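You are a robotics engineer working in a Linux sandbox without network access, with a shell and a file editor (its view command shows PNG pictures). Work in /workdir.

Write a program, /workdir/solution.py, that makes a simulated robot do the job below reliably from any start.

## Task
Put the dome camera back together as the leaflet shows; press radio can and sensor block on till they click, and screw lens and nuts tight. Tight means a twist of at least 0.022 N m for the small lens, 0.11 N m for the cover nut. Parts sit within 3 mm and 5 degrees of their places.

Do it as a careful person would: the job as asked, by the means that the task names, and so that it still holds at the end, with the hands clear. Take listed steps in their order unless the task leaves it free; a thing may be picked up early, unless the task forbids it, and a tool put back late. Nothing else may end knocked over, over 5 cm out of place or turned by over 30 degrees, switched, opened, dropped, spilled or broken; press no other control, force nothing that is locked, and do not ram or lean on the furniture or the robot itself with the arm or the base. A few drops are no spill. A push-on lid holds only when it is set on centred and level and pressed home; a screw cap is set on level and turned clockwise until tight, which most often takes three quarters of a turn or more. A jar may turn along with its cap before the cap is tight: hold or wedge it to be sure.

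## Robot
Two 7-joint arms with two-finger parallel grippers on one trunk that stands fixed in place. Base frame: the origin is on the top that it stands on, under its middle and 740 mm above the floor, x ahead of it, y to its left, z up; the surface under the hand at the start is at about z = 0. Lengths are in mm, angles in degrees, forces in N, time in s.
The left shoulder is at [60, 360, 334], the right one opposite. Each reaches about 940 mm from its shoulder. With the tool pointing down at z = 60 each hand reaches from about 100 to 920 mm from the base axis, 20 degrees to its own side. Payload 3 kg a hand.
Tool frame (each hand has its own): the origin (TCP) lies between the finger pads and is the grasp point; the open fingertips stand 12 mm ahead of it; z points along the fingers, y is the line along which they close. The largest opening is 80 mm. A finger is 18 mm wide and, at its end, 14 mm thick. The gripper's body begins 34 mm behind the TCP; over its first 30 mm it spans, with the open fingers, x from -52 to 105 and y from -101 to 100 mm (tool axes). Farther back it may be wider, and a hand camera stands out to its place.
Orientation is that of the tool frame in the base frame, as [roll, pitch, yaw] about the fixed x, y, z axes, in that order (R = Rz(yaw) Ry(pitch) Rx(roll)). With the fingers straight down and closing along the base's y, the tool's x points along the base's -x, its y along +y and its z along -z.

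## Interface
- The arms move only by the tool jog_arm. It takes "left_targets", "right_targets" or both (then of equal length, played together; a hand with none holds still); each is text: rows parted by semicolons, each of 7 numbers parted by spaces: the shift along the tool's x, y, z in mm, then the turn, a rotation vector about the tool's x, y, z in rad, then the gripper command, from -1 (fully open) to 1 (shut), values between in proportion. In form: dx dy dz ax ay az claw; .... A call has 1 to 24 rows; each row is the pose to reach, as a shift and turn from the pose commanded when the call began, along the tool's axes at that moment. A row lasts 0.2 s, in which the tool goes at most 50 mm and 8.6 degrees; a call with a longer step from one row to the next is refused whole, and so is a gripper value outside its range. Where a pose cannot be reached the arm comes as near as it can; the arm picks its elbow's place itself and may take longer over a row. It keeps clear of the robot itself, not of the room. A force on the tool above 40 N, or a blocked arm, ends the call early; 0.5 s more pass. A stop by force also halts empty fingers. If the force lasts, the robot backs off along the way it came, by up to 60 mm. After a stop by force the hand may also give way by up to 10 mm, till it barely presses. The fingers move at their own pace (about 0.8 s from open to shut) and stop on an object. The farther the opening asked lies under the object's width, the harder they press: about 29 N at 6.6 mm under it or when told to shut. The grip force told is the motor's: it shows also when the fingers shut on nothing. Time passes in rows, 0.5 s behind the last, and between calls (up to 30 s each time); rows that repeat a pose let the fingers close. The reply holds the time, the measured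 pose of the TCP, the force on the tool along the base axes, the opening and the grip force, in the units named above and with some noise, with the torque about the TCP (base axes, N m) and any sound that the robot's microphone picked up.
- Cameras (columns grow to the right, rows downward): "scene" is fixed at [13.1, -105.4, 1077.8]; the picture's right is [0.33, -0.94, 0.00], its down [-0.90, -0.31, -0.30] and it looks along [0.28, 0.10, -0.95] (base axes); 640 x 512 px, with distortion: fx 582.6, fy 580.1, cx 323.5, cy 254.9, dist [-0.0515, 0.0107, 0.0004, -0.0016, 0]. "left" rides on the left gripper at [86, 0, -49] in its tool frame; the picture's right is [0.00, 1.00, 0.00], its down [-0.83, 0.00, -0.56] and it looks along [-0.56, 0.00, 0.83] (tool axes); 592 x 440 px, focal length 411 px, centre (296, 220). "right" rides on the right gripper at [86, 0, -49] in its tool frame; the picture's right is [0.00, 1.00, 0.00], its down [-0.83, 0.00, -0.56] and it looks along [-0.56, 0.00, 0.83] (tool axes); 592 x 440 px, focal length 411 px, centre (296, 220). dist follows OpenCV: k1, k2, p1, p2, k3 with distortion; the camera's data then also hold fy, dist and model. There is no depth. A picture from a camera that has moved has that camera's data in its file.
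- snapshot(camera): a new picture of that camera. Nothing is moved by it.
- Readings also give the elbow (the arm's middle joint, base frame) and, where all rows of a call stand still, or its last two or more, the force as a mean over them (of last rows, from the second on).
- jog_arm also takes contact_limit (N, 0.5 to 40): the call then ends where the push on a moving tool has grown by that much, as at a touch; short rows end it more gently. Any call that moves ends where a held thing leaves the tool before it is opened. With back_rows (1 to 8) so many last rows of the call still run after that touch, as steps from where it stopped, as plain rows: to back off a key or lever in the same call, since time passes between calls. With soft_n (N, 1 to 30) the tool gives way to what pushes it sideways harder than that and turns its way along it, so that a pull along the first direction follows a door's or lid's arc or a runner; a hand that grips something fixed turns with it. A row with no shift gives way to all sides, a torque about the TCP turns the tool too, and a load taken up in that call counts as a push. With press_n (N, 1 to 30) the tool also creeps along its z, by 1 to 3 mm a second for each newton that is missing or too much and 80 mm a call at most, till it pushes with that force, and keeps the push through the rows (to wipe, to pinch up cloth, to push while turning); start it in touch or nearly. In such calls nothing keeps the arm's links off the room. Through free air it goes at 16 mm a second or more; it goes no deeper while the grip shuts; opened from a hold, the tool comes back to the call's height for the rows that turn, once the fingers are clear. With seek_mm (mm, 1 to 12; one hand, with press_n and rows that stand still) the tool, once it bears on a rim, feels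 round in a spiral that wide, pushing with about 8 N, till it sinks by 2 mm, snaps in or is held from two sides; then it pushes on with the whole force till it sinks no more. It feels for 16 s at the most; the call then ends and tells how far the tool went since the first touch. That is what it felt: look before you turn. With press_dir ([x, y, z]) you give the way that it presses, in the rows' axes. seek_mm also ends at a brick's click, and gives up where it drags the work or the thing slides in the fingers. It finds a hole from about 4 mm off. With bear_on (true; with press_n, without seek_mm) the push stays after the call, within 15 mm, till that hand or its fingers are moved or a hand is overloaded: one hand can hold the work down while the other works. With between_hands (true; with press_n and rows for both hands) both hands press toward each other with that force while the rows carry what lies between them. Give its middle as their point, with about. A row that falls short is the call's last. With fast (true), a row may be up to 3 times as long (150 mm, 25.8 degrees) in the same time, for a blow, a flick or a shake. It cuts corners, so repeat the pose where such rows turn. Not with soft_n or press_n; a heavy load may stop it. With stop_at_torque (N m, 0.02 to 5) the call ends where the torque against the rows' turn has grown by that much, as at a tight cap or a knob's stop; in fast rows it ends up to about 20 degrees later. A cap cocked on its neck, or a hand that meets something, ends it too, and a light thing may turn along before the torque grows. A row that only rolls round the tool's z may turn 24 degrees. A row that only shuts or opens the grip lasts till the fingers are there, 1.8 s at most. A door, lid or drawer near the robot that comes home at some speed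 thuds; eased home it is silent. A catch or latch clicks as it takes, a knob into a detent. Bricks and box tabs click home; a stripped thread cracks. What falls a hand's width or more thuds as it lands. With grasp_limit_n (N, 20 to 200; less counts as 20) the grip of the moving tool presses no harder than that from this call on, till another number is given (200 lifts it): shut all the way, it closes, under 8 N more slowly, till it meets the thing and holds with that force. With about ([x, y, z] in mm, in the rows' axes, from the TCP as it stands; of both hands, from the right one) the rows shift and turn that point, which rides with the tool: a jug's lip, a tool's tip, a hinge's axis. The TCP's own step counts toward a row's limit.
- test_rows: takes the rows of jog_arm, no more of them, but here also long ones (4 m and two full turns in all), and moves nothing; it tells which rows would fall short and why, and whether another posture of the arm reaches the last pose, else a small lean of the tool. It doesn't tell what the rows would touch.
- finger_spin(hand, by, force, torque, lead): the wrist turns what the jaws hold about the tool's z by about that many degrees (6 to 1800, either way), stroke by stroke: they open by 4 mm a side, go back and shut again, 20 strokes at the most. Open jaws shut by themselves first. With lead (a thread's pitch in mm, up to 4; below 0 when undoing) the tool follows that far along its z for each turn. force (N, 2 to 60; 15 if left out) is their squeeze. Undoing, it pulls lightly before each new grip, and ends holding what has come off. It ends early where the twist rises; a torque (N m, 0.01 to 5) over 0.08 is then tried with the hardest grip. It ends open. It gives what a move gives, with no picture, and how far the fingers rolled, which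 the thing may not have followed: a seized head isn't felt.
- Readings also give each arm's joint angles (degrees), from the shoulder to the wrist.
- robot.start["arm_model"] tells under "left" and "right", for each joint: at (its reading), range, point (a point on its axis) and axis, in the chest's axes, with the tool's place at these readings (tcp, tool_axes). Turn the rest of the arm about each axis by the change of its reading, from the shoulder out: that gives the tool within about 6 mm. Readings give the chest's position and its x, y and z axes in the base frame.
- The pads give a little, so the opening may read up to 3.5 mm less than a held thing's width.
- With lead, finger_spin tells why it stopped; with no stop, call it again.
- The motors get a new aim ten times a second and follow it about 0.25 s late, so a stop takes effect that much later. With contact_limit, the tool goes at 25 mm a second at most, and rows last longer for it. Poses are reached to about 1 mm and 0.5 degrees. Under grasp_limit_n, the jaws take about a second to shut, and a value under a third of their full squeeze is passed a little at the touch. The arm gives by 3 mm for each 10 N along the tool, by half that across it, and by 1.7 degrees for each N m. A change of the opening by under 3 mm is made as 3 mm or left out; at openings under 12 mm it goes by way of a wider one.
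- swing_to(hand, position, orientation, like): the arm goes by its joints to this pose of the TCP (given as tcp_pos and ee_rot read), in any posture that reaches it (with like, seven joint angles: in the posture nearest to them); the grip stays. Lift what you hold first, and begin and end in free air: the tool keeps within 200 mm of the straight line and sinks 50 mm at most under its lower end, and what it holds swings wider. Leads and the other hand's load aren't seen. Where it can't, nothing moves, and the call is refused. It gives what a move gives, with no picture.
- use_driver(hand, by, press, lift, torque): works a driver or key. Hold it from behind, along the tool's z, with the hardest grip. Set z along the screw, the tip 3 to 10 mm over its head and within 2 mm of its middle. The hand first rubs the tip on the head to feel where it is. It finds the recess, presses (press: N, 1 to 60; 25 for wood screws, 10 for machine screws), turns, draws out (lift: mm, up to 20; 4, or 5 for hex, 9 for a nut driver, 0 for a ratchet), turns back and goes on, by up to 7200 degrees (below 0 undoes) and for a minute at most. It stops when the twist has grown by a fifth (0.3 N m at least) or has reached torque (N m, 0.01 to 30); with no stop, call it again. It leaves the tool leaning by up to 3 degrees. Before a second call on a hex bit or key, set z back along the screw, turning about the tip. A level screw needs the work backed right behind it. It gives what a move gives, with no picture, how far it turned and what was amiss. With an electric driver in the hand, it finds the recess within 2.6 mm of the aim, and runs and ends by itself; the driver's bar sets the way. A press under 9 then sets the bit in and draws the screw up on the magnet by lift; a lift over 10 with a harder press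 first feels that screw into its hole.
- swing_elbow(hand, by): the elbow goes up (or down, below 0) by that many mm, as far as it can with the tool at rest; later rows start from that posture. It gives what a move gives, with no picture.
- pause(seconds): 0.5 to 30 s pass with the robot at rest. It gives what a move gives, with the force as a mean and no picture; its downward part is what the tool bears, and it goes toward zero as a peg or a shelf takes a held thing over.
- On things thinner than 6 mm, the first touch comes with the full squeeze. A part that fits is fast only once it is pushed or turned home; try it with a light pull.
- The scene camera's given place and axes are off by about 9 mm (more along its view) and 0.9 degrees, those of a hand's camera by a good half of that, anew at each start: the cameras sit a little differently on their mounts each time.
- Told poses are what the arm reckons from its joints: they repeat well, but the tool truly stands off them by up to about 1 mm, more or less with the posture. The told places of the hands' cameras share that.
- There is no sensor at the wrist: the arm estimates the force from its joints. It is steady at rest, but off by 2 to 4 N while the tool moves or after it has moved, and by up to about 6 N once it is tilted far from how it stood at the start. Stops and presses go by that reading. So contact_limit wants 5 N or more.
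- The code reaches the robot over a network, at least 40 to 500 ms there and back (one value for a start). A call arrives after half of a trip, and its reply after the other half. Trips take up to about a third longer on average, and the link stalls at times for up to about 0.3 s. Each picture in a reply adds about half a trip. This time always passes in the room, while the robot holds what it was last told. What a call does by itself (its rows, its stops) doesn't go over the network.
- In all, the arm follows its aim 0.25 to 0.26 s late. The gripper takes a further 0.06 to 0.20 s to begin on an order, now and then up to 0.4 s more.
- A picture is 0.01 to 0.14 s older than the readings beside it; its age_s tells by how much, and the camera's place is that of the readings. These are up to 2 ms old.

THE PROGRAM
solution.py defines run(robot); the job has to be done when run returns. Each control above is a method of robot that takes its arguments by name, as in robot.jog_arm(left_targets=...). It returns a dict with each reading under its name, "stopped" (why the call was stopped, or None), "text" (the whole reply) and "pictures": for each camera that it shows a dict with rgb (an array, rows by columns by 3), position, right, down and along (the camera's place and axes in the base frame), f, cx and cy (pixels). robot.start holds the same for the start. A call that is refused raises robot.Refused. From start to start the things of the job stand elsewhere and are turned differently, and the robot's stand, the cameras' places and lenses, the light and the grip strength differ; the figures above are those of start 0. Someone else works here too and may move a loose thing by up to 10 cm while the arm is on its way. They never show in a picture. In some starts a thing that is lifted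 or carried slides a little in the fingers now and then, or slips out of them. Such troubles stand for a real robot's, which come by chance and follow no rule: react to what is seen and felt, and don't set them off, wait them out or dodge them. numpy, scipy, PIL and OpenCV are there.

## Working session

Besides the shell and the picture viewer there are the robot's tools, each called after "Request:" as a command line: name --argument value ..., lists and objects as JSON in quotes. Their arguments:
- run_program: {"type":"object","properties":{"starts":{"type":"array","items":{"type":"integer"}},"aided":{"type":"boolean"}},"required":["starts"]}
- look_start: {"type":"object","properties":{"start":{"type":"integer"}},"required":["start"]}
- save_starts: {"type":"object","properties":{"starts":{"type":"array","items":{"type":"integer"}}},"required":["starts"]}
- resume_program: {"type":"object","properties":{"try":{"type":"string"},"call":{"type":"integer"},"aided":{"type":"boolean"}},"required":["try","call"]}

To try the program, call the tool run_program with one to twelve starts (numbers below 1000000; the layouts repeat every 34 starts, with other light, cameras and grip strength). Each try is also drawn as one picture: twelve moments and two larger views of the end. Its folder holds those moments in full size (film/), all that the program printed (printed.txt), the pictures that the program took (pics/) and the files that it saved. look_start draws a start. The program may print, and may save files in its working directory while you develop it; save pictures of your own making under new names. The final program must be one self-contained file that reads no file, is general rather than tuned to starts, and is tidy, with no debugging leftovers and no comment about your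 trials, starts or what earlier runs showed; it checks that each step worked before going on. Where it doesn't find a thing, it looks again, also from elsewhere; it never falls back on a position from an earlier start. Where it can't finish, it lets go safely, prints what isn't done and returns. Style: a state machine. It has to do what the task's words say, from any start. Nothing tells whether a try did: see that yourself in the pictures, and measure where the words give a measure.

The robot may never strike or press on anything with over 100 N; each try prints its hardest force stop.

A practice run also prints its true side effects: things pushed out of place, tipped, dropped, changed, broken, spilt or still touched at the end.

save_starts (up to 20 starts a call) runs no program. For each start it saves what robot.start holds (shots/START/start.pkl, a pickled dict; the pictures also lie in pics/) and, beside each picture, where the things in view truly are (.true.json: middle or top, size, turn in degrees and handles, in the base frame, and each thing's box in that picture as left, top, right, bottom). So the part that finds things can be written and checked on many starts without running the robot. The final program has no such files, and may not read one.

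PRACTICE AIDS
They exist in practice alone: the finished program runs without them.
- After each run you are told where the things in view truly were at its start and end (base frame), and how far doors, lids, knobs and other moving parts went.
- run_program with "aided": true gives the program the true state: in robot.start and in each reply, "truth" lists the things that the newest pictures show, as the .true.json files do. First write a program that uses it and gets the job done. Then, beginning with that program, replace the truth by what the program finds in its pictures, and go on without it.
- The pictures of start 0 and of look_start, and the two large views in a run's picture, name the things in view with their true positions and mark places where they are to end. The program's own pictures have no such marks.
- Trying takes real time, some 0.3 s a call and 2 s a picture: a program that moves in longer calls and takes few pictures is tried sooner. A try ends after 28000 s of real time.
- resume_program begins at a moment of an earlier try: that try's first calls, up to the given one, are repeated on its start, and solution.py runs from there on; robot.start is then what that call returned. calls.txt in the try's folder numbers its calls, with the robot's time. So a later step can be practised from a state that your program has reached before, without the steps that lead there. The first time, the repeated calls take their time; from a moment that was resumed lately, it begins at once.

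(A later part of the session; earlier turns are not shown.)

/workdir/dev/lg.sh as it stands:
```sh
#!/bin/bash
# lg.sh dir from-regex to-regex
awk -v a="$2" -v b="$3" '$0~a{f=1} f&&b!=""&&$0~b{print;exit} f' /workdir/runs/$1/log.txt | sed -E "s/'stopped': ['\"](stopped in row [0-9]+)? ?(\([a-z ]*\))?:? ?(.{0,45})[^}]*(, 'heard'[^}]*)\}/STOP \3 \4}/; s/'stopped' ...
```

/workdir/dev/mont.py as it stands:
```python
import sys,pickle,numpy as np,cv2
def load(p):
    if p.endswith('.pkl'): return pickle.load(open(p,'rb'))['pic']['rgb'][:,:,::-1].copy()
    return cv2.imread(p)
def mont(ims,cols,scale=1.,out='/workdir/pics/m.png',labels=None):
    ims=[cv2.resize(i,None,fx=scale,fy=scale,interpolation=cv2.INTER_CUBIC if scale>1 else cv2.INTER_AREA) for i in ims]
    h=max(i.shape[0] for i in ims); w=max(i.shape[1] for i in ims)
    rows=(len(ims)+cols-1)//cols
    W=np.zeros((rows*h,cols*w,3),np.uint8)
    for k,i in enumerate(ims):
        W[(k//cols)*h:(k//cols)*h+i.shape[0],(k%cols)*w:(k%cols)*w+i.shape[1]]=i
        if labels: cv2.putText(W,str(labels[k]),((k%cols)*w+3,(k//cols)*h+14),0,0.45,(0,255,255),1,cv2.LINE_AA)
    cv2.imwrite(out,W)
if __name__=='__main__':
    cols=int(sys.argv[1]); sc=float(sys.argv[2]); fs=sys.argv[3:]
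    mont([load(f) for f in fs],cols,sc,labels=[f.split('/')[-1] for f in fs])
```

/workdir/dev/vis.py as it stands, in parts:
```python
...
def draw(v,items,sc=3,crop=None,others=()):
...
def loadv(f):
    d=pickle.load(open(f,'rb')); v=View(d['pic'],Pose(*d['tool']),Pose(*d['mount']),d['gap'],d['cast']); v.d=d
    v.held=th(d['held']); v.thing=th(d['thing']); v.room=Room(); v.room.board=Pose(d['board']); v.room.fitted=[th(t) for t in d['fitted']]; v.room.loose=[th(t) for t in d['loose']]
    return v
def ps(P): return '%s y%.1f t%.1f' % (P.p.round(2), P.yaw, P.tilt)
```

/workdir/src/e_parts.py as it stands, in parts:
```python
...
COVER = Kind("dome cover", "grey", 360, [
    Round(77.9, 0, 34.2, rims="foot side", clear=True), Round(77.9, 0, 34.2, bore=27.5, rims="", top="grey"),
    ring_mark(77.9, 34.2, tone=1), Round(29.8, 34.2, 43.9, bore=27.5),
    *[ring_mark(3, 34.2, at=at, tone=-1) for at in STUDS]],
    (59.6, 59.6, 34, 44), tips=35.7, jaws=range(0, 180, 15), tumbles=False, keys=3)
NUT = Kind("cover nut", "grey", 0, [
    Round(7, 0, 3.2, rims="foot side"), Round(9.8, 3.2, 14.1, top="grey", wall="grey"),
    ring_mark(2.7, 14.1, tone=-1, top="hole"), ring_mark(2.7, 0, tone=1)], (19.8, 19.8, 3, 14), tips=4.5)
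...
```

Request:
run_program --starts '[1,4,14,22]' --aided true

```text
start 1: the program ran to its end; ended at 1500 s after 894 calls; force stops 0; side effects: dm nut1 is still touched; picture: runs/018_start1/film.png
truly, at the start (base frame, mm): power board middle [281.0, -15.0, 15.0], turned -42.0 degrees; desiccant block middle [195.0, 84.0, 14.0], turned -162.0 degrees; small loudspeaker middle [444.0, -151.0, 14.0], turned -47.0 degrees; brass spacer middle [183.0, -147.0, 10.0], turned -170.0 degrees; brass spacer middle [154.0, 71.0, 10.0], turned -160.0 degrees; brass spacer middle [291.0, 213.0, 18.0], turned 43.0 degrees; camera mainboard middle [339.0, 100.0, 20.0], turned -90.0 degrees; infrared ring middle [245.0, -290.0, 18.0], turned -90.0 degrees; lens hood middle [310.0, -399.0, 13.0], turned -122.0 degrees; black liner middle [385.0, -300.0, 20.0], turned -90.0 degrees; clear bubble middle [466.0, -291.0, 27.0], turned -100.0 degrees; dome cover middle [462.0, -500.0, 30.0], turned 119.0 degrees; radio can middle [367.0, -27.0, 14.0], turned -124.0 degrees; sensor block middle [471.0, 63.0, 19.0], turned -63.0 degrees; small lens middle [337.0, 211.0, 17.0], turned -22.0 degrees; cover nut middle [149.0, -246.0, 7.0], turned -133.0 degrees
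truly, at the end (base frame, mm): infrared ring middle [304.0, -151.0, 56.0], turned -103.0 degrees; lens hood middle [305.0, -151.0, 63.0], turned -64.0 degrees; black liner middle [305.0, -151.0, 47.0], turned -111.0 degrees; clear bubble middle [305.0, -150.0, 70.0], turned -164.0 degrees; dome cover middle [305.0, -150.0, 44.0], turned -103.0 degrees; small lens middle [305.0, -151.0, 62.0], turned -3.0 degrees; cover nut middle [236.0, -47.0, 15.0], turned 19.0 degrees; cover nut middle [322.0, -179.0, 288.0], turned 17.0 degrees; cover nut middle [364.0, -165.0, 63.0], turned 121.0 degrees; dome base middle [305.0, -151.0, 38.0], turned -103.0 degrees; green kit board middle [355.0, -157.0, 10.0], turned -90.0 degrees; dome camera leaflet middle [631.0, -133.0, 133.0], turned -89.0 degrees
Setback in carry desiccant block : the left arm was stopped: stopped (left hand): the held thing left the tool; the commanded pose is now the mea
Setback in pick cover nut : the left hand was stopped: stopped in row 4 (left hand): the held thing left the tool; the commanded pose is n
Setback in screw cover nut : the cover nut does not run down its thread
Setback in verify cover nut : the cover nut is not at its place
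Setback in relocate cover nut : the assembly is not in sight
Setback in relocate cover nut : the assembly is not in sight
Setback in relocate cover nut : the assembly is not in sight
done 16, calls 893, pics 131, clock 1500, real 2721

start 4: the program ran to its end; ended at 417 s after 223 calls; force stops 0; side effects: dm radio is still touched; picture: runs/018_start4/film.png
truly, at the start (base frame, mm): power board middle [198.0, 98.0, 15.0], turned -173.0 degrees; desiccant block middle [180.0, -167.0, 10.0], turned 172.0 degrees; small loudspeaker middle [412.0, 6.0, 14.0], turned 2.0 degrees; brass spacer middle [249.0, 191.0, 18.0], turned -175.0 degrees; brass spacer middle [117.0, 196.0, 10.0], turned 151.0 degrees; brass spacer middle [294.0, 330.0, 18.0], turned -114.0 degrees; camera mainboard middle [339.0, 200.0, 20.0], turned -90.0 degrees; infrared ring middle [245.0, -190.0, 18.0], turned -90.0 degrees; lens hood middle [310.0, -190.0, 13.0], turned -90.0 degrees; black liner middle [385.0, -200.0, 20.0], turned -90.0 degrees; clear bubble middle [471.0, -143.0, 27.0], turned -123.0 degrees; dome cover middle [420.0, -414.0, 30.0], turned 160.0 degrees; radio can middle [463.0, -10.0, 14.0], turned -137.0 degrees; sensor block middle [459.0, 138.0, 19.0], turned 100.0 degrees; small lens middle [430.0, 188.0, 17.0], turned 27.0 degrees; cover nut middle [273.0, -280.0, 15.0], turned 42.0 degrees
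truly, at the end (base frame, mm): power board middle [198.0, 98.0, 15.0], turned -173.0 degrees; desiccant block middle [440.0, 2.0, 14.0], turned 150.0 degrees; small loudspeaker middle [262.0, -55.0, 20.0], turned 31.0 degrees; brass spacer middle [249.0, 191.0, 18.0], turned -175.0 degrees; brass spacer middle [117.0, 196.0, 10.0], turned 151.0 degrees; brass spacer middle [294.0, 330.0, 18.0], turned -114.0 degrees; camera mainboard middle [339.0, 200.0, 20.0], turned -90.0 degrees; infrared ring middle [245.0, -190.0, 18.0], turned -90.0 degrees; lens hood middle [310.0, -190.0, 13.0], turned -90.0 degrees; black liner middle [385.0, -200.0, 20.0], turned -90.0 degrees; radio can middle [463.0, -10.0, 14.0], turned -137.0 degrees; sensor block middle [459.0, 138.0, 19.0], turned 100.0 degrees; small lens middle [430.0, 188.0, 17.0], turned 27.0 degrees; cover nut middle [273.0, -280.0, 15.0], turned 42.0 degrees; cover nut middle [101.0, -201.0, 7.0], turned -85.0 degrees; green kit board middle [355.0, -55.0, 10.0], turned -90.0 degrees
Setback in pick desiccant block : the fingers met something beside the desiccant block
Setback in pick desiccant block : the fingers met something beside the desiccant block
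Setback in pick desiccant block : the fingers met something beside the desiccant block
Setback in pick desiccant block : the fingers met something beside the desiccant block
Setback in pick desiccant block : the fingers met something beside the desiccant block
Setback in pick desiccant block : the fingers met something beside the desiccant block
done 1, calls 223, pics 43, clock 416, real 637

start 14: the program ran to its end; ended at 1214 s after 702 calls; force stops 0; side effects: dm nut1 is still touched; picture: runs/018_start14/film.png
truly, at the start (base frame, mm): power board middle [141.0, 165.0, 7.0], turned -124.0 degrees; desiccant block middle [110.0, 87.0, 6.0], turned -42.0 degrees; small loudspeaker middle [415.0, -89.0, 14.0], turned 138.0 degrees; brass spacer middle [174.0, -203.0, 10.0], turned 10.0 degrees; brass spacer middle [173.0, -34.0, 10.0], turned -79.0 degrees; brass spacer middle [206.0, 250.0, 18.0], turned 118.0 degrees; camera mainboard middle [339.0, 150.0, 20.0], turned -90.0 degrees; infrared ring middle [245.0, -240.0, 18.0], turned -90.0 degrees; lens hood middle [317.0, 7.0, 13.0], turned -5.0 degrees; black liner middle [385.0, -250.0, 20.0], turned -90.0 degrees; clear bubble middle [475.0, -178.0, 27.0], turned 96.0 degrees; dome cover middle [439.0, -446.0, 30.0], turned 138.0 degrees; radio can middle [499.0, 82.0, 14.0], turned -86.0 degrees; sensor block middle [466.0, -22.0, 19.0], turned -158.0 degrees; small lens middle [487.0, 171.0, 17.0], turned 109.0 degrees; cover nut middle [284.0, -318.0, 15.0], turned 164.0 degrees
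truly, at the end (base frame, mm): infrared ring middle [293.0, -107.0, 56.0], turned -89.0 degrees; lens hood middle [294.0, -107.0, 63.0], turned -18.0 degrees; black liner middle [294.0, -107.0, 47.0], turned -75.0 degrees; clear bubble middle [294.0, -107.0, 70.0], turned 111.0 degrees; dome cover middle [294.0, -107.0, 44.0], turned -90.0 degrees; small lens middle [294.0, -107.0, 62.0], turned 90.0 degrees; cover nut middle [284.0, -319.0, 15.0], turned 164.0 degrees; cover nut middle [320.0, -136.0, 287.0], turned 57.0 degrees; dome base middle [294.0, -107.0, 38.0], turned -90.0 degrees; green kit board middle [355.0, -105.0, 10.0], turned -90.0 degrees; dome camera leaflet middle [625.0, -105.0, 133.0], turned -90.0 degrees
Setback in relocate cover nut : the assembly is not in sight
Setback in relocate cover nut : the assembly is not in sight
Setback in relocate cover nut : the assembly is not in sight
Setback in relocate cover nut : the assembly is not in sight
Setback in relocate cover nut : the assembly is not in sight
Setback in relocate cover nut : the assembly is not in sight
done 15, calls 701, pics 112, clock 1214, real 2184

start 22: the program ran to its end; ended at 1330 s after 784 calls; force stops 1, the hardest at 40 N; side effects: dm nut1 is still touched; picture: runs/018_start22/film.png
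truly, at the start (base frame, mm): power board middle [157.0, 183.0, 7.0], turned -114.0 degrees; desiccant block middle [276.0, 52.0, 14.0], turned -111.0 degrees; small loudspeaker middle [477.0, 94.0, 14.0], turned -92.0 degrees; brass spacer middle [176.0, -122.0, 10.0], turned -117.0 degrees; brass spacer middle [201.0, 109.0, 18.0], turned -7.0 degrees; brass spacer middle [219.0, 272.0, 18.0], turned -30.0 degrees; camera mainboard middle [339.0, 200.0, 20.0], turned -90.0 degrees; infrared ring middle [245.0, -190.0, 18.0], turned -90.0 degrees; lens hood middle [518.0, -314.0, 13.0], turned 160.0 degrees; black liner middle [385.0, -200.0, 20.0], turned -90.0 degrees; clear bubble middle [466.0, -139.0, 27.0], turned 1.0 degrees; dome cover middle [384.0, -403.0, 30.0], turned 21.0 degrees; radio can middle [403.0, 88.0, 14.0], turned 140.0 degrees; sensor block middle [443.0, -48.0, 19.0], turned -45.0 degrees; small lens middle [366.0, 286.0, 17.0], turned 30.0 degrees; cover nut middle [114.0, -136.0, 7.0], turned -114.0 degrees
truly, at the end (base frame, mm): infrared ring middle [304.0, -54.0, 56.0], turned -62.0 degrees; lens hood middle [305.0, -54.0, 63.0], turned -117.0 degrees; black liner middle [304.0, -54.0, 47.0], turned -62.0 degrees; clear bubble middle [305.0, -54.0, 70.0], turned 23.0 degrees; dome cover middle [305.0, -54.0, 44.0], turned -93.0 degrees; small lens middle [305.0, -54.0, 62.0], turned 31.0 degrees; cover nut middle [366.0, -57.0, 63.0], turned -154.0 degrees; cover nut middle [335.0, -89.0, 287.0], turned 126.0 degrees; cover nut middle [223.0, -383.0, 15.0], turned -151.0 degrees; dome base middle [305.0, -54.0, 38.0], turned -93.0 degrees; green kit board middle [355.0, -55.0, 10.0], turned -90.0 degrees; dome camera leaflet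 middle [625.0, -55.0, 133.0], turned -90.0 degrees
Setback in pick cover nut : the fingers did not close on the cover nut
Setback in relocate cover nut : the assembly is not in sight
Setback in relocate cover nut : the assembly is not in sight
Setback in relocate cover nut : the assembly is not in sight
Setback in relocate cover nut : the assembly is not in sight
Setback in relocate cover nut : the assembly is not in sight
done 16, calls 778, pics 118, clock 1330, real 2505
```

```bash
cd /workdir; for r in 018_start1 018_start14 018_start22; do echo == $r; grep -E "   (sight|held|found|sink|bare)|SETBACK|^ALIGN" runs/$r/log.txt | sed -E 's/ real [0-9]+//; s/^ALIGN/\n&/; s/ +/ /g; s/sup //g; s/ True//g; s/(dome base|mainboard|dome cover|black liner) d/d/; s/ t0.0//; s/\[\(\[.*//' | tr '\n' '|' | sed 's/||/\n/g; s/ALIGN //g' | cut -c1-330; echo; done
```

```text
== 018_start1
|[loudspeaker]| held d [ 0. 0.04 -0.19] 0.67 n131| sight d [ 0.61 -0.41] -0.0 0.52 n644| sink height 0.2| sight d [-0.18 -0.03] 0.1 0.61 n1206| found [-0.08 -0.56 0. ] y-0.0 1.02 | bare| SETBACK the left arm was stopped: stopped (left hand): the held thing left the tool; the commanded pose is now the measured one
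[desiccant block]| held d [ 0. 0.09 -0.01] 0.75 n77| sight d [-0.67 0.5 ] 0.1 0.58 n655| sink height 0.1| sight d [ 0.05 -0.18] -0.0 0.57 n1195| found [ 0.6 -0.45 0. ] y-0.6 1.15 
[power board]| held d [ 0. 0.06 -0.31] 0.77 n143| sight d [ 0.23 -0.49] -0.2 0.61 n791| sink height 0.8| sight d [0.14 0.34] 0.1 0.60 n1139| found [-0.29 0.08 0.01] y-0.1 0.94 
[brass spacer]| held d [-0. 0.41 -0.18] 0.87 n91| sight d [-0.28 0.47] 0.2 0.65 n811| sink height 0.3| sight d [0.18 0.33] -0.0 0.61 n727| found [ 0.18 -0.08 0. ] y-0.0 1.06 
[brass spacer]| held d [ 0. -0.02 -0.16] 0.94 n72| sight d [-0.14 -1.16] -0.2 0.68 n765| sink height 0.3| sight d [ 0.12 -0.11] 0.1 0.65 n844| found [0.57 0. 0. ] y-0.0 0.78 | bare
[brass spacer]| held d [ 0. 0.07 -0.59] 0.94 n78| sight d [0.72 0.5 ] 0.0 0.60 n825| held d [-0. -0.03 -0.02] 0.82 n79| sink False height 2.1| held d [-0. -0.03 0.04] 0.83 n80| sink False height 2.2| sink height 2.0| sight d [0.66 3.24] -0.7 0.57 n707| found [-0. -0.24 0. ] y-0.0 1.01 
[mainboard]| held d [-0.02 -0.03 -0.66] 0.57 n436| sight d [-0.29 0.02] 0.3 0.76 n419| sink height -0.2| sight d [-0.09 -0.12] -0.0 0.58 n786| found [ 0.46 -0.21 -0.04] y-0.3 1.27 
[sensor block]| held d [ 0. 0.06 -0.73] 0.88 n114| sight d [ 0.2 -0.46] 0.2 0.77 n325| sink height 1.8| sight d [-0.36 0.18] -0.2 0.85 n310| found [-0.01 -0.09 0. ] y0.0 0.99 
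[radio can]| held d [ 0. -0.03 7.99] 0.61 n63| sight d [-0.74 0.04] 0.2 0.88 n313| sink height -0.0| sight d [-0.13 -0.07] -0.1 0.88 n234| found [0.25 0.1 0. ] y-0.3 0.84 
[small lens]| held d [-0. 0.06 -0.42] 0.76 n121| sight d [0.78 0.16] -0.2 0.81 n192| sink height 1.6| sight d [ 0.07 -0.42] 0.5 0.88 n248| found [ 0.01 -0.03 -0. ] y0.0 0.94 
[infrared ring]| held d [-0. 0.03 -0.69] 0.62 n327| sight d [-0.73 0.23] -0.1 0.80 n201| sink height 0.1| sight d [0.22 0.24] 0.0 0.87 n244| found [ 0.38 -0.24 0.01] y0.0 0.75 
[lens hood]| held d [-0. 0.06 -0.34] 0.50 n156| sight d [ 0.27 -0.17] 0.3 0.84 n216| sink height 0.3| sight d [0.02 0.08] 0.0 0.88 n247| found [ 0.33 0.02 -0. ] y0.0 0.94 
[black liner]| held d [ 0.01 0.05 -0.86] 0.62 n290| sight d [ 0.47 -0.61] -0.2 0.85 n192| sink height 0.9| sight d [-0.27 0.53] 0.3 0.75 n245| found [ 0.08 -1.19 -0.01] y-0.0 0.83 
[clear bubble]| held d [ 0.01 0.13 -0.52] 0.70 n295| sight d [-0.68 -0.61] 0.0 0.74 n260| sink height 0.2| sight d [0.57 0.53] -0.4 0.64 n225| found [ 0.02 -0.22 0. ] y0.0 1.23 | sight d [0.4 0.58] -0.1 0.79 n655
[dome cover]| held d [-0.14 0.42 -0.56] 0.69 n496| sight dome base False d [-0.09 -0.39] -0.0 0.87 n15| sink height 1.2| sight mainboard False d [ -1.62 -15.23] 0.0 0.00 n0| found [0.05 0.33 0.06] y-0.2 1.06 
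[cover nut]| held d [-0. 0.39 -0.07] 0.70 n88| sight d [ 0.13 -0.4 ] 0.5 0.60 n349| held d [-0. 0.13 -0.08] 0.79 n89| sink False height 10.8| sink height 4.7| sight d [3.37 3.66] -0.2 0.60 n404| found [-0.33 -0.34 -0. ] y-0.1 0.05 []| SETBACK the left hand was stopped: stopped in row 4 (left hand): the held thing left the tool; 
[cover nut]| held d [-0. 0.04 -0.25] 0.62 n103| sight d [1.24 1.73] -0.8 0.50 n340| held d [ 0. -0.03 -0.26] 0.61 n103| sink False height 12.6| sink height 1.5| SETBACK the cover nut does not run down its thread| sight dome cover False d [-2.46 -6.84] -1.3 0.29 n450| found [0.07 0.86 4. ] y-0.0 0.08 | SETBACK the cover nut is no
[cover nut]| held d [-0. 0. -0.25] 0.63 n99| sight dome cover False d [4.21 6.48] -0.4 0.24 n361| sight dome cover False d [-0.42 -4.84] -0.0 0.39 n289| sight dome cover False d [1.85 1.63] 0.0 0.34 n277| SETBACK the assembly is not in sight| bare
[cover nut]| held d [-0. 0.03 -0.2 ] 0.77 n99| sight dome cover False d [ 1.68 -0.1 ] 0.8 0.21 n563| sight dome cover False d [0.44 5.99] 0.1 0.34 n266| sight dome cover False d [ -0.69 -10.41] 0.2 0.29 n223| SETBACK the assembly is not in sight
[cover nut]| held d [-0. -0. 0.02] 0.78 n99| sight dome cover False d [0.64 6.85] 0.7 0.13 n302| sight dome cover False d [ -1.01 -11.81] 0.1 0.31 n225| sight dome cover False d [ -0.72 -10.96] -0.0 0.17 n147| SETBACK the assembly is not in sight|

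== 018_start14
|[loudspeaker]| held d [ 0. -0.04 0.05] 0.71 n86| sight d [-0.28 0.34] 0.1 0.58 n589| sink height 0.3| sight d [ 0.05 -0.18] -0.1 0.64 n1202| found [0.07 0.15 0. ] y-0.0 1.04 
[desiccant block]| held d [-0. -0.07 -1.32] 0.85 n62| sight d [-0.1 -0.45] 0.3 0.61 n828| held d [-0. 0.04 -0.49] 0.70 n62| sink False height 3.4| sink height 1.2| sight d [-3.3 -1.04] -1.4 0.62 n1098| found [-0.15 0.16 -0. ] y0.0 1.17 
[power board]| held d [ 0.01 0.48 -0.23] 0.74 n186| sight dome base False d [0.05 0.43] 0.0 0.41 n762| sight d [-0.7 0.03] -0.3 0.66 n575| sight d [0.03 0. ] 0.0 0.66 n576
[power board]| held d [-0. 0.06 -0.01] 0.74 n186| sight d [0.55 0.35] 0.3 0.49 n796| held d [-0. 0.01 -0.01] 0.76 n186| sink False height 5.8| sink height 0.4| sight d [-0.23 0.52] 0.3 0.53 n1030| found [0.51 0.17 0.01] y0.2 0.94 
[brass spacer]| held d [-0. -0.23 -0.63] 0.80 n82| sight d [ 0.17 -0.24] -0.1 0.68 n784| sink height 0.8| sight d [0.04 0.18] -0.1 0.64 n834| found [0.22 0.51 0. ] y-0.0 0.85 
[brass spacer]| held d [-0. 0.43 -0.46] 0.69 n98| sight d [-0.36 0.17] -0.3 0.58 n640| sink height 1.2| sight d [ 0.21 -0. ] 0.1 0.52 n602| found [ 0.36 -0.12 -0. ] y-0.0 1.03 
[brass spacer]| held d [-0. -0.04 -0.23] 0.90 n73| sight d [-0.39 0.22] 0.3 0.57 n721| sink height 0.3| sight d [ 0.11 -0.35] -0.0 0.57 n714| found [-0.06 0.46 0. ] y-0.0 0.89 
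[mainboard]| held d [-0.03 -0.05 -0.62] 0.65 n386| sight d [0.29 0.16] -0.2 0.76 n461| sink height -0.2| sight d [-0.1 -0.14] 0.2 0.59 n811| found [-0.2 0.15 -0.06] y-0.0 1.29 
[sensor block]| held d [ 0. -0.04 -0.25] 0.96 n99| sight d [ 0.29 -0.61] 0.1 0.71 n328| sink height 1.4| sight d [-0.18 -0.11] 0.1 0.80 n310| found [ 0.17 -0.08 -0.01] y0.1 0.97 
[radio can]| held d [ 0. -0.02 -0.51] 1.00 n36| sight d [ 0.79 -0.13] -0.1 0.81 n177| held d [ 0. 0.02 -0.01] 1.00 n35| sink False height 4.3| sink height 1.4| sight d [-2.29 -0.53] 0.7 0.86 n234| found [-0.09 0.27 0. ] y0.3 1.21 
[small lens]| held d [-0. -0.1 -0.28] 0.70 n58| sight d [-0.19 -0.39] 0.2 0.87 n234| sink height 2.0| sight d [-0.45 -0.25] 0.3 0.81 n255| found [-0.03 0.17 -0.01] y0.0 0.83 
[infrared ring]| held d [-0. -0.13 -0.59] 0.72 n259| sight d [0.29 0.67] -0.1 0.74 n201| sink height -0.1| sight d [0.07 0.28] 0.1 0.82 n252| found [ 0.37 -0.02 -0. ] y-0.3 0.75 
[lens hood]| held d [-0. -0.01 0.06] 0.44 n125| sight d [-0.55 -0.65] 0.2 0.75 n230| sink height -0.1| sight d [-0.37 0.08] -0.4 0.65 n262| found [-0.03 -0.17 -0.01] y0.0 0.89 
[black liner]| held d [-0. -0.03 -0.66] 0.64 n231| sight d [ 0.09 -0.25] -0.1 0.75 n190| sink height 0.5| sight d [-0.3 0.04] -0.0 0.72 n243| found [ 0.63 -1.25 -0.02] y-0.1 1.0 
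[clear bubble]| held d [-0.02 -0.15 -0.1 ] 0.69 n273| sight d [0.18 0.23] 0.0 0.78 n272| sink height 0.1| sight d [0.11 0.53] -0.2 0.53 n264| found [ 0.09 0.42 -0. ] y-0.0 1.23 | sight d [0.41 0.16] -0.5 0.47 n625
[dome cover]| held d [-0.04 0.56 -0.39] 0.69 n321| sight dome base False d [ 3.4 -14.08] 0.0 0.00 n0| sink height 0.7| sight mainboard False d [ 2.67 -15.1 ] 0.0 0.00 n0| found [ 0.52 0.55 -0.01] y0.3 0.47 
[cover nut]| held d [-0. -0.02 -0.53] 0.81 n70| sight dome cover False d [-1.71 -1.72] 0.6 0.23 n458| sight d [-2.3 -0.08] -0.3 0.46 n303| sight dome cover False d [6.33 3.41] -0.4 0.28 n304| SETBACK the assembly is not in sight
[cover nut]| held d [-0. 0.02 -0. ] 0.79 n70| sight dome cover False d [-2. -4.21] 0.2 0.18 n435| sight dome cover False d [-3.88 1.35] -0.5 0.30 n314| sight dome cover False d [ 1.35 -2.86] 0.0 0.13 n316| SETBACK the assembly is not in sight| bare
[cover nut]| held d [-0. -0.02 -0.02] 0.87 n73| sight dome cover False d [-7.78 4.43] -0.4 0.12 n307| sight dome cover False d [-2.09 7.16] 0.4 0.16 n316| sight dome cover False d [-2.09 7.16] 0.4 0.16 n316| SETBACK the assembly is not in sight
[cover nut]| held d [-0. 0. -0.05] 0.85 n71| sight dome cover False d [-7.52 4.06] -0.2 0.11 n308| sight dome cover False d [2.62 0.6 ] -0.1 0.13 n316| sight dome cover False d [2.62 0.6 ] -0.1 0.13 n316| SETBACK the assembly is not in sight| bare
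[cover nut]| held d [-0. 0.02 -0.42] 0.90 n73| sight dome cover False d [-7.79 3.81] -0.2 0.10 n305| sight dome cover False d [-1.48 8.32] 0.0 0.15 n316| sight dome cover False d [-1.48 8.32] 0.0 0.15 n316| SETBACK the assembly is not in sight
[cover nut]| held d [-0. 0.01 -0.04] 0.88 n73| sight dome cover False d [-7.91 4.46] -0.5 0.11 n304| sight dome cover False d [2.77 0.71] 0.2 0.14 n316| sight dome cover False d [2.77 0.71] 0.2 0.14 n316| SETBACK the assembly is not in sight|

== 018_start22
|[loudspeaker]| held d [ 0. -0.19 0.18] 0.69 n139| sight d [ 0.15 -0.12] -0.2 0.54 n646| sink height 0.2| sight d [0. 0.22] 0.2 0.63 n1265| found [-0.07 0.46 0.01] y-0.0 1.01 | bare
[desiccant block]| held d [-0. -0.09 -0.08] 0.71 n74| sight d [ 0.24 -0.18] -0.1 0.59 n867| held d [-0. -0.03 0.1 ] 0.72 n74| sink False height 2.4| sink height 0.3| sight d [-1.18 -0.21] 0.5 0.64 n1070| found [ 0.45 -0.6 0. ] y0.0 1.24 
[power board]| held d [ 0. -0.18 -0.2 ] 0.72 n147| sight d [0.14 0.29] 0.0 0.52 n966| sink height 0.9| sight d [-0.05 -0.04] -0.0 0.61 n1110| found [ 0.4 -0.47 0.01] y-0.1 0.96 
[brass spacer]| held d [-0. -0.12 -0.28] 0.81 n76| sight d [ 0.02 -0.47] 0.2 0.74 n631| sink height 0.1| sight d [-0.08 0.18] -0.0 0.67 n625| found [ 0.1 -0.39 0. ] y-0.0 0.98 
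[brass spacer]| held d [-0. -0.31 -0.27] 0.81 n87| sight d [0.28 0.26] -0.2 0.66 n680| sink height 0.6| sight d [-0.21 0.15] -0.1 0.63 n651| found [0.06 0.04 0. ] y-0.0 0.96 
[brass spacer]| held d [-0. -0.2 -0.44] 0.83 n67| sight d [-0.3 -0.06] 0.1 0.69 n697| sink height 0.8| sight d [-0.09 0.16] -0.0 0.64 n627| found [0.21 0.26 0. ] y-0.0 0.87 
[mainboard]| held d [ 0.02 -0.15 -0.39] 0.71 n425| sight d [ 0.29 -0.15] 0.1 0.69 n475| held d [ 0.03 -0.03 -0.02] 0.70 n430| sink False height 32.4| sink height -0.3| sight d [ 1.86 -1.98] 0.1 0.61 n804| found [-0.25 0.27 -0.04] y-0.2 1.48 
[sensor block]| held d [ 0. -0.22 -0.16] 0.94 n147| sight d [0.17 0.63] 0.1 0.72 n324| sink height 1.2| sight d [ 0.17 -0.14] 0.3 0.66 n311| found [-0.3 0.14 -0.01] y0.2 1.05 
[radio can]| held d [-0. -0.35 -0.3 ] 0.75 n69| sight d [0.24 0.19] 0.1 0.84 n188| sink height 1.4| sight d [ 0.11 -0.36] -0.0 0.90 n231| found [ 0.16 0.13 -0. ] y0.8 1.22 
[small lens]| held d [-0. -0.16 -0.33] 0.74 n145| sight d [ 0.15 -0.6 ] -0.5 0.71 n201| sink height 2.2| sight d [-0.1 0.09] 0.7 0.87 n252| found [-0.1 0.07 -0.01] y0.0 0.74 
[infrared ring]| held d [-0.01 -0.12 -0.41] 0.65 n304| sight d [ 0.03 -0.84] 0.3 0.87 n226| sink height -0.2| sight d [-0.46 0.08] -0.4 0.94 n265| found [-0.17 0.48 0. ] y0.2 0.74 
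[lens hood]| held d [-0. 0.01 0.4 ] 0.48 n163| sight d [0.65 0.18] -0.1 0.79 n196| sink height -0.3| sight d [0.26 0.02] -0.1 0.78 n229| found [-0.23 -0.05 -0. ] y0.0 0.89 
[black liner]| held d [ 0.01 -0.2 -0.63] 0.60 n300| sight d [-0.47 0.17] -0.3 0.73 n184| sink height 0.1| sight d [ 0.12 -0.08] -0.0 0.88 n266| found [-0.47 0.17 -0.01] y0.0 0.89 
[clear bubble]| held d [ 0.01 -0.06 -0.28] 0.74 n296| sight d [-0.05 -0.1 ] 0.0 0.75 n259| sink height 0.1| sight d [-0.2 0.1] -0.1 0.76 n266| found [0.42 0.28 0. ] y-0.2 1.21 | sight d [0.16 0.47] 0.1 0.81 n636
[dome cover]| held d [-0.15 -0. -0.53] 0.72 n527| sight dome base False d [ 0.22 -1.17] 0.0 0.00 n0| sink height 0.5| sight mainboard False d [ 6.82 -13.83] 0.0 0.00 n0| found [ 0.26 0.01 -0.06] y0.2 1.04 
[cover nut]| held d [-0. -0.17 -0.47] 0.77 n81| sight d [-0.17 -0.43] 0.0 0.60 n474| held d [-0. 0.01 -0.08] 0.57 n80| sink False height 10.4| sink height 4.9| sight d [2.32 3.06] 0.2 0.53 n523| found [-0.02 -0.02 4. ] y-0.2 0.15 | SETBACK the fingers did not close on the cover nut
[cover nut]| held d [-0. -0.13 -0.63] 0.71 n80| sight dome cover False d [4.38 4.11] 1.2 0.34 n342| sight d [-0.15 1.29] -1.1 0.51 n297| sight dome cover False d [ 1.13 -1.03] 1.3 0.36 n297| SETBACK the assembly is not in sight| bare
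[cover nut]| held d [-0. -0.13 -0.44] 0.81 n95| sight dome cover False d [4.68 1.76] -0.7 0.20 n359| sight dome cover False d [ 0.77 -1.9 ] 0.9 0.35 n299| sight dome cover False d [-2.65 -1.57] -0.1 0.24 n296| SETBACK the assembly is not in sight
[cover nut]| held d [-0.01 -0.05 0.01] 0.81 n94| sight dome cover False d [-7.77 -2.26] -1.6 0.28 n305| sight dome cover False d [-2.58 -1.63] -0.2 0.25 n294| sight dome cover False d [ 6.25 -4.16] -0.2 0.25 n284| SETBACK the assembly is not in sight| bare
[cover nut]| held d [-0. -0.2 -0.8] 0.76 n85| sight dome cover False d [14.45 -7.15] -0.6 0.14 n200| sight dome cover False d [ 9.25 -4.03] -0.2 0.26 n295| sight dome cover False d [7.41 2.45] 0.2 0.07 n309| SETBACK the assembly is not in sight
[cover nut]| held d [-0. -0.02 0.02] 0.74 n85| sight dome cover False d [-4.03 2.54] -0.3 0.05 n195| sight dome cover False d [6.56 2.5 ] 0.0 0.07 n311| sight dome cover False d [6.56 2.5 ] 0.0 0.07 n311| SETBACK the assembly is not in sight|
```

```bash
cd /workdir; FULL=1 W=260 dev/lg.sh 018_start22 "ALIGN .cover nut" "SETBACK" | sed -E 's/ r\[([^,]*), ([^,]*), ([^]]*)\]/ r\1,\2,\3/' | cut -c1-200 | head -60
```

```text
ALIGN [cover nut] real 1893
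  #606 989.5 jog_a l  p[361.8 -55.6  94.9] r179.9,0.1,136.2 F[0.5, 1.1, -1.2] T[-0.31, 0.1, 0.2] g18.4/34.0 
  PIC v094
   held True d [-0.   -0.17 -0.47] sup 0.77 n81
   sight dome cover True d [-0.17 -0.43] 0.0 sup 0.60 n474
  #609 992.2 jog_a l  p[363.2 -55.8  89.2] r-179.6,-0.1,136.2 F[0.7, 0.6, -2.3] T[-0.16, 0.14, 0.05] g18.4/34.0 
  #611 994.4 jog_a l  p[363.8 -55.2  85.9] r179.9,0.0,136.2 F[0.6, 0.3, -0.7] T[-0.15, -0.05, 0.17] g18.4/34.2 
INSERT [cover nut] real 1907
  #613 997.3 jog_a l {cl: 6.0} p[362.9 -56.2  82.3] r179.9,0.0,136.2 F[0.2, 0.4, -0.4] T[-0.25, -0.01, 0.06] g18.4/33.6 {STOP the force on the tool changed by as much as w}
  PIC v095
   held True d [-0.    0.01 -0.08] sup 0.57 n80
   sink False height 10.4
  #616 1006.5 jog_a l {'press_n': 8, 'seek_mm': 3} p[365.9 -57.4  76.8] r179.7,0.0,134.1 F[1.3, -2.7, -1.6] T[-0.05, 0.09, -0.18] g18.4/34.0 {STOP it sank and bears again, or is held from two }
     TEXT left joints allow a turn about the tool's z of: [260.0, -150.0] | the left tool went since the first touch: [2.8, -1.5, -0.4] | stops so far: 1, the hardest at 40 N | stopped in row 2 (left 
  #617 1007.4 jog_a l {cl: 6.0} p[365.9 -57.3  76.8] r179.7,0.1,134.1 F[2.4, -3.7, 0.3] T[-0.04, 0.12, -0.16] g18.4/33.9 
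   sink True height 4.9
SCREW [cover nut] real 1971
  #618 1008.5 jog_a l  p[365.3 -56.1  74.6] r179.7,0.1,134.1 F[1.0, -0.8, -0.9] T[-0.06, 0.19, 0.12] g25.6/0.0 
  #619 1009.7 jog_a l  p[364.7 -56.8  75.3] r179.9,-0.3,79.0 F[1.2, 0.5, -0.7] T[-0.18, 0.14, 0.13] g25.6/0.1 
  #620 1014.6 jog_a l {'grasp_limit_n': 20} p[365.4 -55.9  75.4] r-179.6,-0.1,-41.9 F[0.7, 1.0, -1.8] T[-0.3, 0.31, 0.1] g19.2/18.5 
  #621 1020.9 jog_a l {'grasp_limit_n': 20} p[365.5 -55.8  75.2] r-179.5,0.3,-57.3 F[-2.2, 3.4, -0.7] T[-0.02, -0.07, 0.09] g19.2/18.7 
  #622 1026.9 jog_a l {'grasp_limit_n': 20} p[365.6 -56.4  75.1] r-179.8,0.1,-58.4 F[0.8, -0.4, -1.4] T[-0.26, -0.14, 0.19] g18.8/18.3 
  #623 1033.0 jog_a l {'grasp_limit_n': 20} p[365.6 -56.4  75.4] r-179.6,0.0,-58.2 F[1.4, 0.9, 0.9] T[0.08, 0.09, 0.04] g19.2/17.3 
  #624 1039.0 jog_a l {'grasp_limit_n': 20} p[365.5 -56.2  75. ] r-179.6,0.2,-58.9 F[0.2, 1.7, 0.2] T[-0.07, 0.06, 0.13] g19.2/17.8 
  #625 1045.3 jog_a l {'grasp_limit_n': 20} p[365.4 -55.8  75. ] r-179.6,0.1,-58.8 F[0.1, 0.4, 0.1] T[-0.07, 0.03, -0.04] g18.8/19.9 
  #626 1051.6 jog_a l {'grasp_limit_n': 20} p[365.6 -56.2  75.4] r-179.8,0.1,-58.4 F[0.8, 0.7, 0.5] T[-0.08, 0.02, -0.05] g19.2/17.7 
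  #627 1057.8 jog_a l {'grasp_limit_n': 20} p[365.3 -56.1  75.3] r-179.7,-0.1,-58.4 F[1.4, 2.0, 0.2] T[-0.1, 0.18, 0.25] g19.2/19.6 
  #628 1063.9 jog_a l {'grasp_limit_n': 20} p[365.3 -56.   75.3] r-179.7,0.2,-58.9 F[1.4, 0.3, -0.5] T[0.01, 0.19, 0.06] g18.8/17.6 
  #629 1068.8 jog_a l {'grasp_limit_n': 20} p[365.5 -56.9  75.3] r179.7,-0.1,111.8 F[1.3, 1.0, -1.0] T[-0.14, 0.21, 0.25] g19.2/19.2 
TIGHTEN [cover nut] real 2146
  #630 1069.8 jog_a l {'grasp_limit_n': 200} p[365.6 -56.9  75.2] r179.7,-0.1,111.9 F[1.4, 1.1, -1.1] T[-0.14, 0.19, 0.26] g25.2/0.0 
  #631 1071.1 jog_a l  p[365.8 -56.2  75.2] r180.0,-0.5,46.0 F[0.4, 1.1, -0.2] T[-0.02, 0.05, 0.27] g25.2/0.0 
  #632 1086.3 finge l {'by': 90, 'force': 60, 'torque': 0.16, 'lead': 0.8} p[364.4 -56.6  74.8] r-179.8,-0.4,27.2 F[0.1, 0.3, -0.4] T[-0.2, -0.02, 0.14] g30.4/0.0 {STOP the twist at the wrist rose to 
     TEXT stops so far: 1, the hardest at 40 N | fingers rolled: 42.0 | strokes: 2 | stopped: the twist at the wrist rose to the torque asked for
  #633 1098.7 finge l {'by': 90, 'force': 60, 'torque': 0.16, 'lead': 0.8} p[364.2 -56.6  74.6] r-179.9,-0.4,26.4 F[-0.3, 1.0, -0.6] T[-0.17, -0.06, 0.13] g29.2/0.0 {STOP the twist at the wrist rose t
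     TEXT stops so far: 1, the hardest at 40 N | fingers rolled: 2.0 | strokes: 2 | stopped: the twist at the wrist rose to the torque asked for
RELEASE [cover nut] real 2250
  #634 1099.6 jog_a l  p[364.2 -56.6  74.6] r-179.9,-0.4,26.4 F[-0.3, 0.8, -0.6] T[-0.15, -0.06, 0.12] g29.2/0.0 
  #635 1100.9 jog_a l  p[364.1 -56.6  86.7] r-179.9,-0.4,26.4 F[1.0, 0.2, -0.8] T[-0.01, 0.28, 0.14] g29.2/0.1 
  #636 1101.7 jog_a l  p[363.6 -56.8 113.9] r-179.9,-0.4,26.4 F[1.7, -0.3, -0.4] T[-0.11, 0.15, -0.09] g29.2/0.0 
  #637 1103.0 jog_a l  p[363.8 -56.9 113.8] r-179.9,-0.3,26.4 F[1.6, -0.4, -0.4] T[-0.06, 0.12, -0.06] g80.0/0.1 
VERIFY [cover nut] real 2253
  PIC v096
   sight dome cover True d [2.32 3.06] 0.2 sup 0.53 n523
   found [-0.02 -0.02  4.  ] y-0.2 t0.0 0.15 [([366.0, -57.0, 63.0], -154.0, 0, [56.0, 70.0])]
CHOOSE [cover nut] real 2255
INSPECT [cover nut] real 2255
   via [ 43.  35.  24. 101.  -4.  42.  14.] from [ 26.  18.  27. 134. -17.  31. -88.] to [56. 53. 22. 78.  6. 48. 95.]
  #640 1108.1 swing l  p[ 335.6 -259.1  150.5] r-168.5,2.3,129.2 F[-0.1, -0.5, -0.2] T[-0.06, 0.08, 0.01] g80.0/0.0 
  #641 1110.8 swing l  p[ 243.2 -370.2  109.3] r-180.0,-22.1,-149.9 F[0.6, -0.4, 0.4] T[-0.05, -0.03, 0.09] g80.0/0.0 
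  PIC v097
  identify cover nut 1 [ 222.81 -383.38    8.  ] y15.8 t0.0 1.14
  recognised True cover nut [ 222.81 -383.38    8.  ] y15.8 t0.0 1.14
  plan ('right', True, 267, 19.8, 232, ([ 222.81, -383.38,   24.5 ]), ([ 0.,  0., -1.]), 13, ([266.24,  -6.33,  72.44]), ([ 0.,  0., -1.]))
APPROACH [cover nut] real 2266
  #644 1116.9 jog_a l  p[ 243.2 -370.3  115.4] r-179.9,-22.1,-150.0 F[0.2, 0.4, 0.2] T[-0.07, -0.1, 0.1] g80.0/0.0 
  #645 1120.3 swing l  p[274.6 209.7 839.5] r-179.7,34.9,145.0 F[1.9, 0.6, 1.5] T[-0.08, 0.32, 0.29] g80.0/0.0 
  !! swing_to it found no way there; nothing moved
  #646 1123.2 swing r  p[ 566.5 -151.1  594.3] r104.4,-40.8,143.9 F[-1.2, -4.0, 1.8] T[0.26, 0.29, -0.17] g80.0/0.0 
  !! swing_to it found no way there; nothing moved
```

```bash
cd /workdir/dev; cat > t24.py <<'E'
from vis import *
ims=[]
for a in sys.argv[1:]:
    v=loadv('../runs/'+a+'.pkl'); items=[t.body for t in v.room.fitted if t.kind in (COVER,NUT)]
    if v.thing and not v.held and v.d['state']=='verify': items.append(v.thing.body)
    ims.append(draw(v,items,1.5)); print(a,v.d['state'],[(t['name'],t['centre'],t['yaw']) for t in v.d['truth'] or [] if t['name'] in('dome cover',)],[ps(t.pose) for t in v.room.fitted if t.kind is COVER])
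while len(ims)%2: ims.append(ims[-1]*0)
cv2.imwrite('../pics/m.png',np.vstack([np.hstack(ims[i:i+2]) for i in range(0,len(ims),2)]))
E
grep -A1 -E "^(VERIFY .dome|ALIGN .cover nut)" ../runs/018_start14/log.txt | grep PIC; grep -A3 -E "^(ALIGN .cover nut)" ../runs/018_start14/log.txt | grep PIC | head -1;  grep -A3 -E "^(VERIFY .dome)" ../runs/018_start14/log.txt | grep PIC; python3 t24.py 018_start22/v094 018_start22/v096 018_start14/v088 018_start14/v092
```

```text
  PIC v093
  PIC v089
018_start22/v094 align [('dome cover', [302.0, -57.0, 44.0], -89.0)] ['[301.63 -56.86  21.74] y1.2 t0.0']
018_start22/v096 verify [('dome cover', [305.0, -54.0, 44.0], -93.0)] ['[301.46 -57.28  21.74] y1.2 t0.0']
018_start14/v088 align [('dome cover', [294.0, -106.0, 122.0], -90.0)] []
018_start14/v092 approach [('dome cover', [294.0, -107.0, 44.0], -90.0)] ['[ 294.81 -104.14   21.79] y0.3 t0.0']
```

```bash
cd /workdir/dev; python3 t24.py 018_start22/v094 018_start22/v096 018_start14/v089 018_start14/v093
```

```text
018_start22/v094 align [('dome cover', [302.0, -57.0, 44.0], -89.0)] ['[301.63 -56.86  21.74] y1.2 t0.0']
018_start22/v096 verify [('dome cover', [305.0, -54.0, 44.0], -93.0)] ['[301.46 -57.28  21.74] y1.2 t0.0']
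018_start14/v089 verify [('dome cover', [294.0, -107.0, 44.0], -90.0)] []
018_start14/v093 align [('dome cover', [294.0, -107.0, 44.0], -90.0)] ['[ 294.81 -104.14   21.79] y0.3 t0.0']
```

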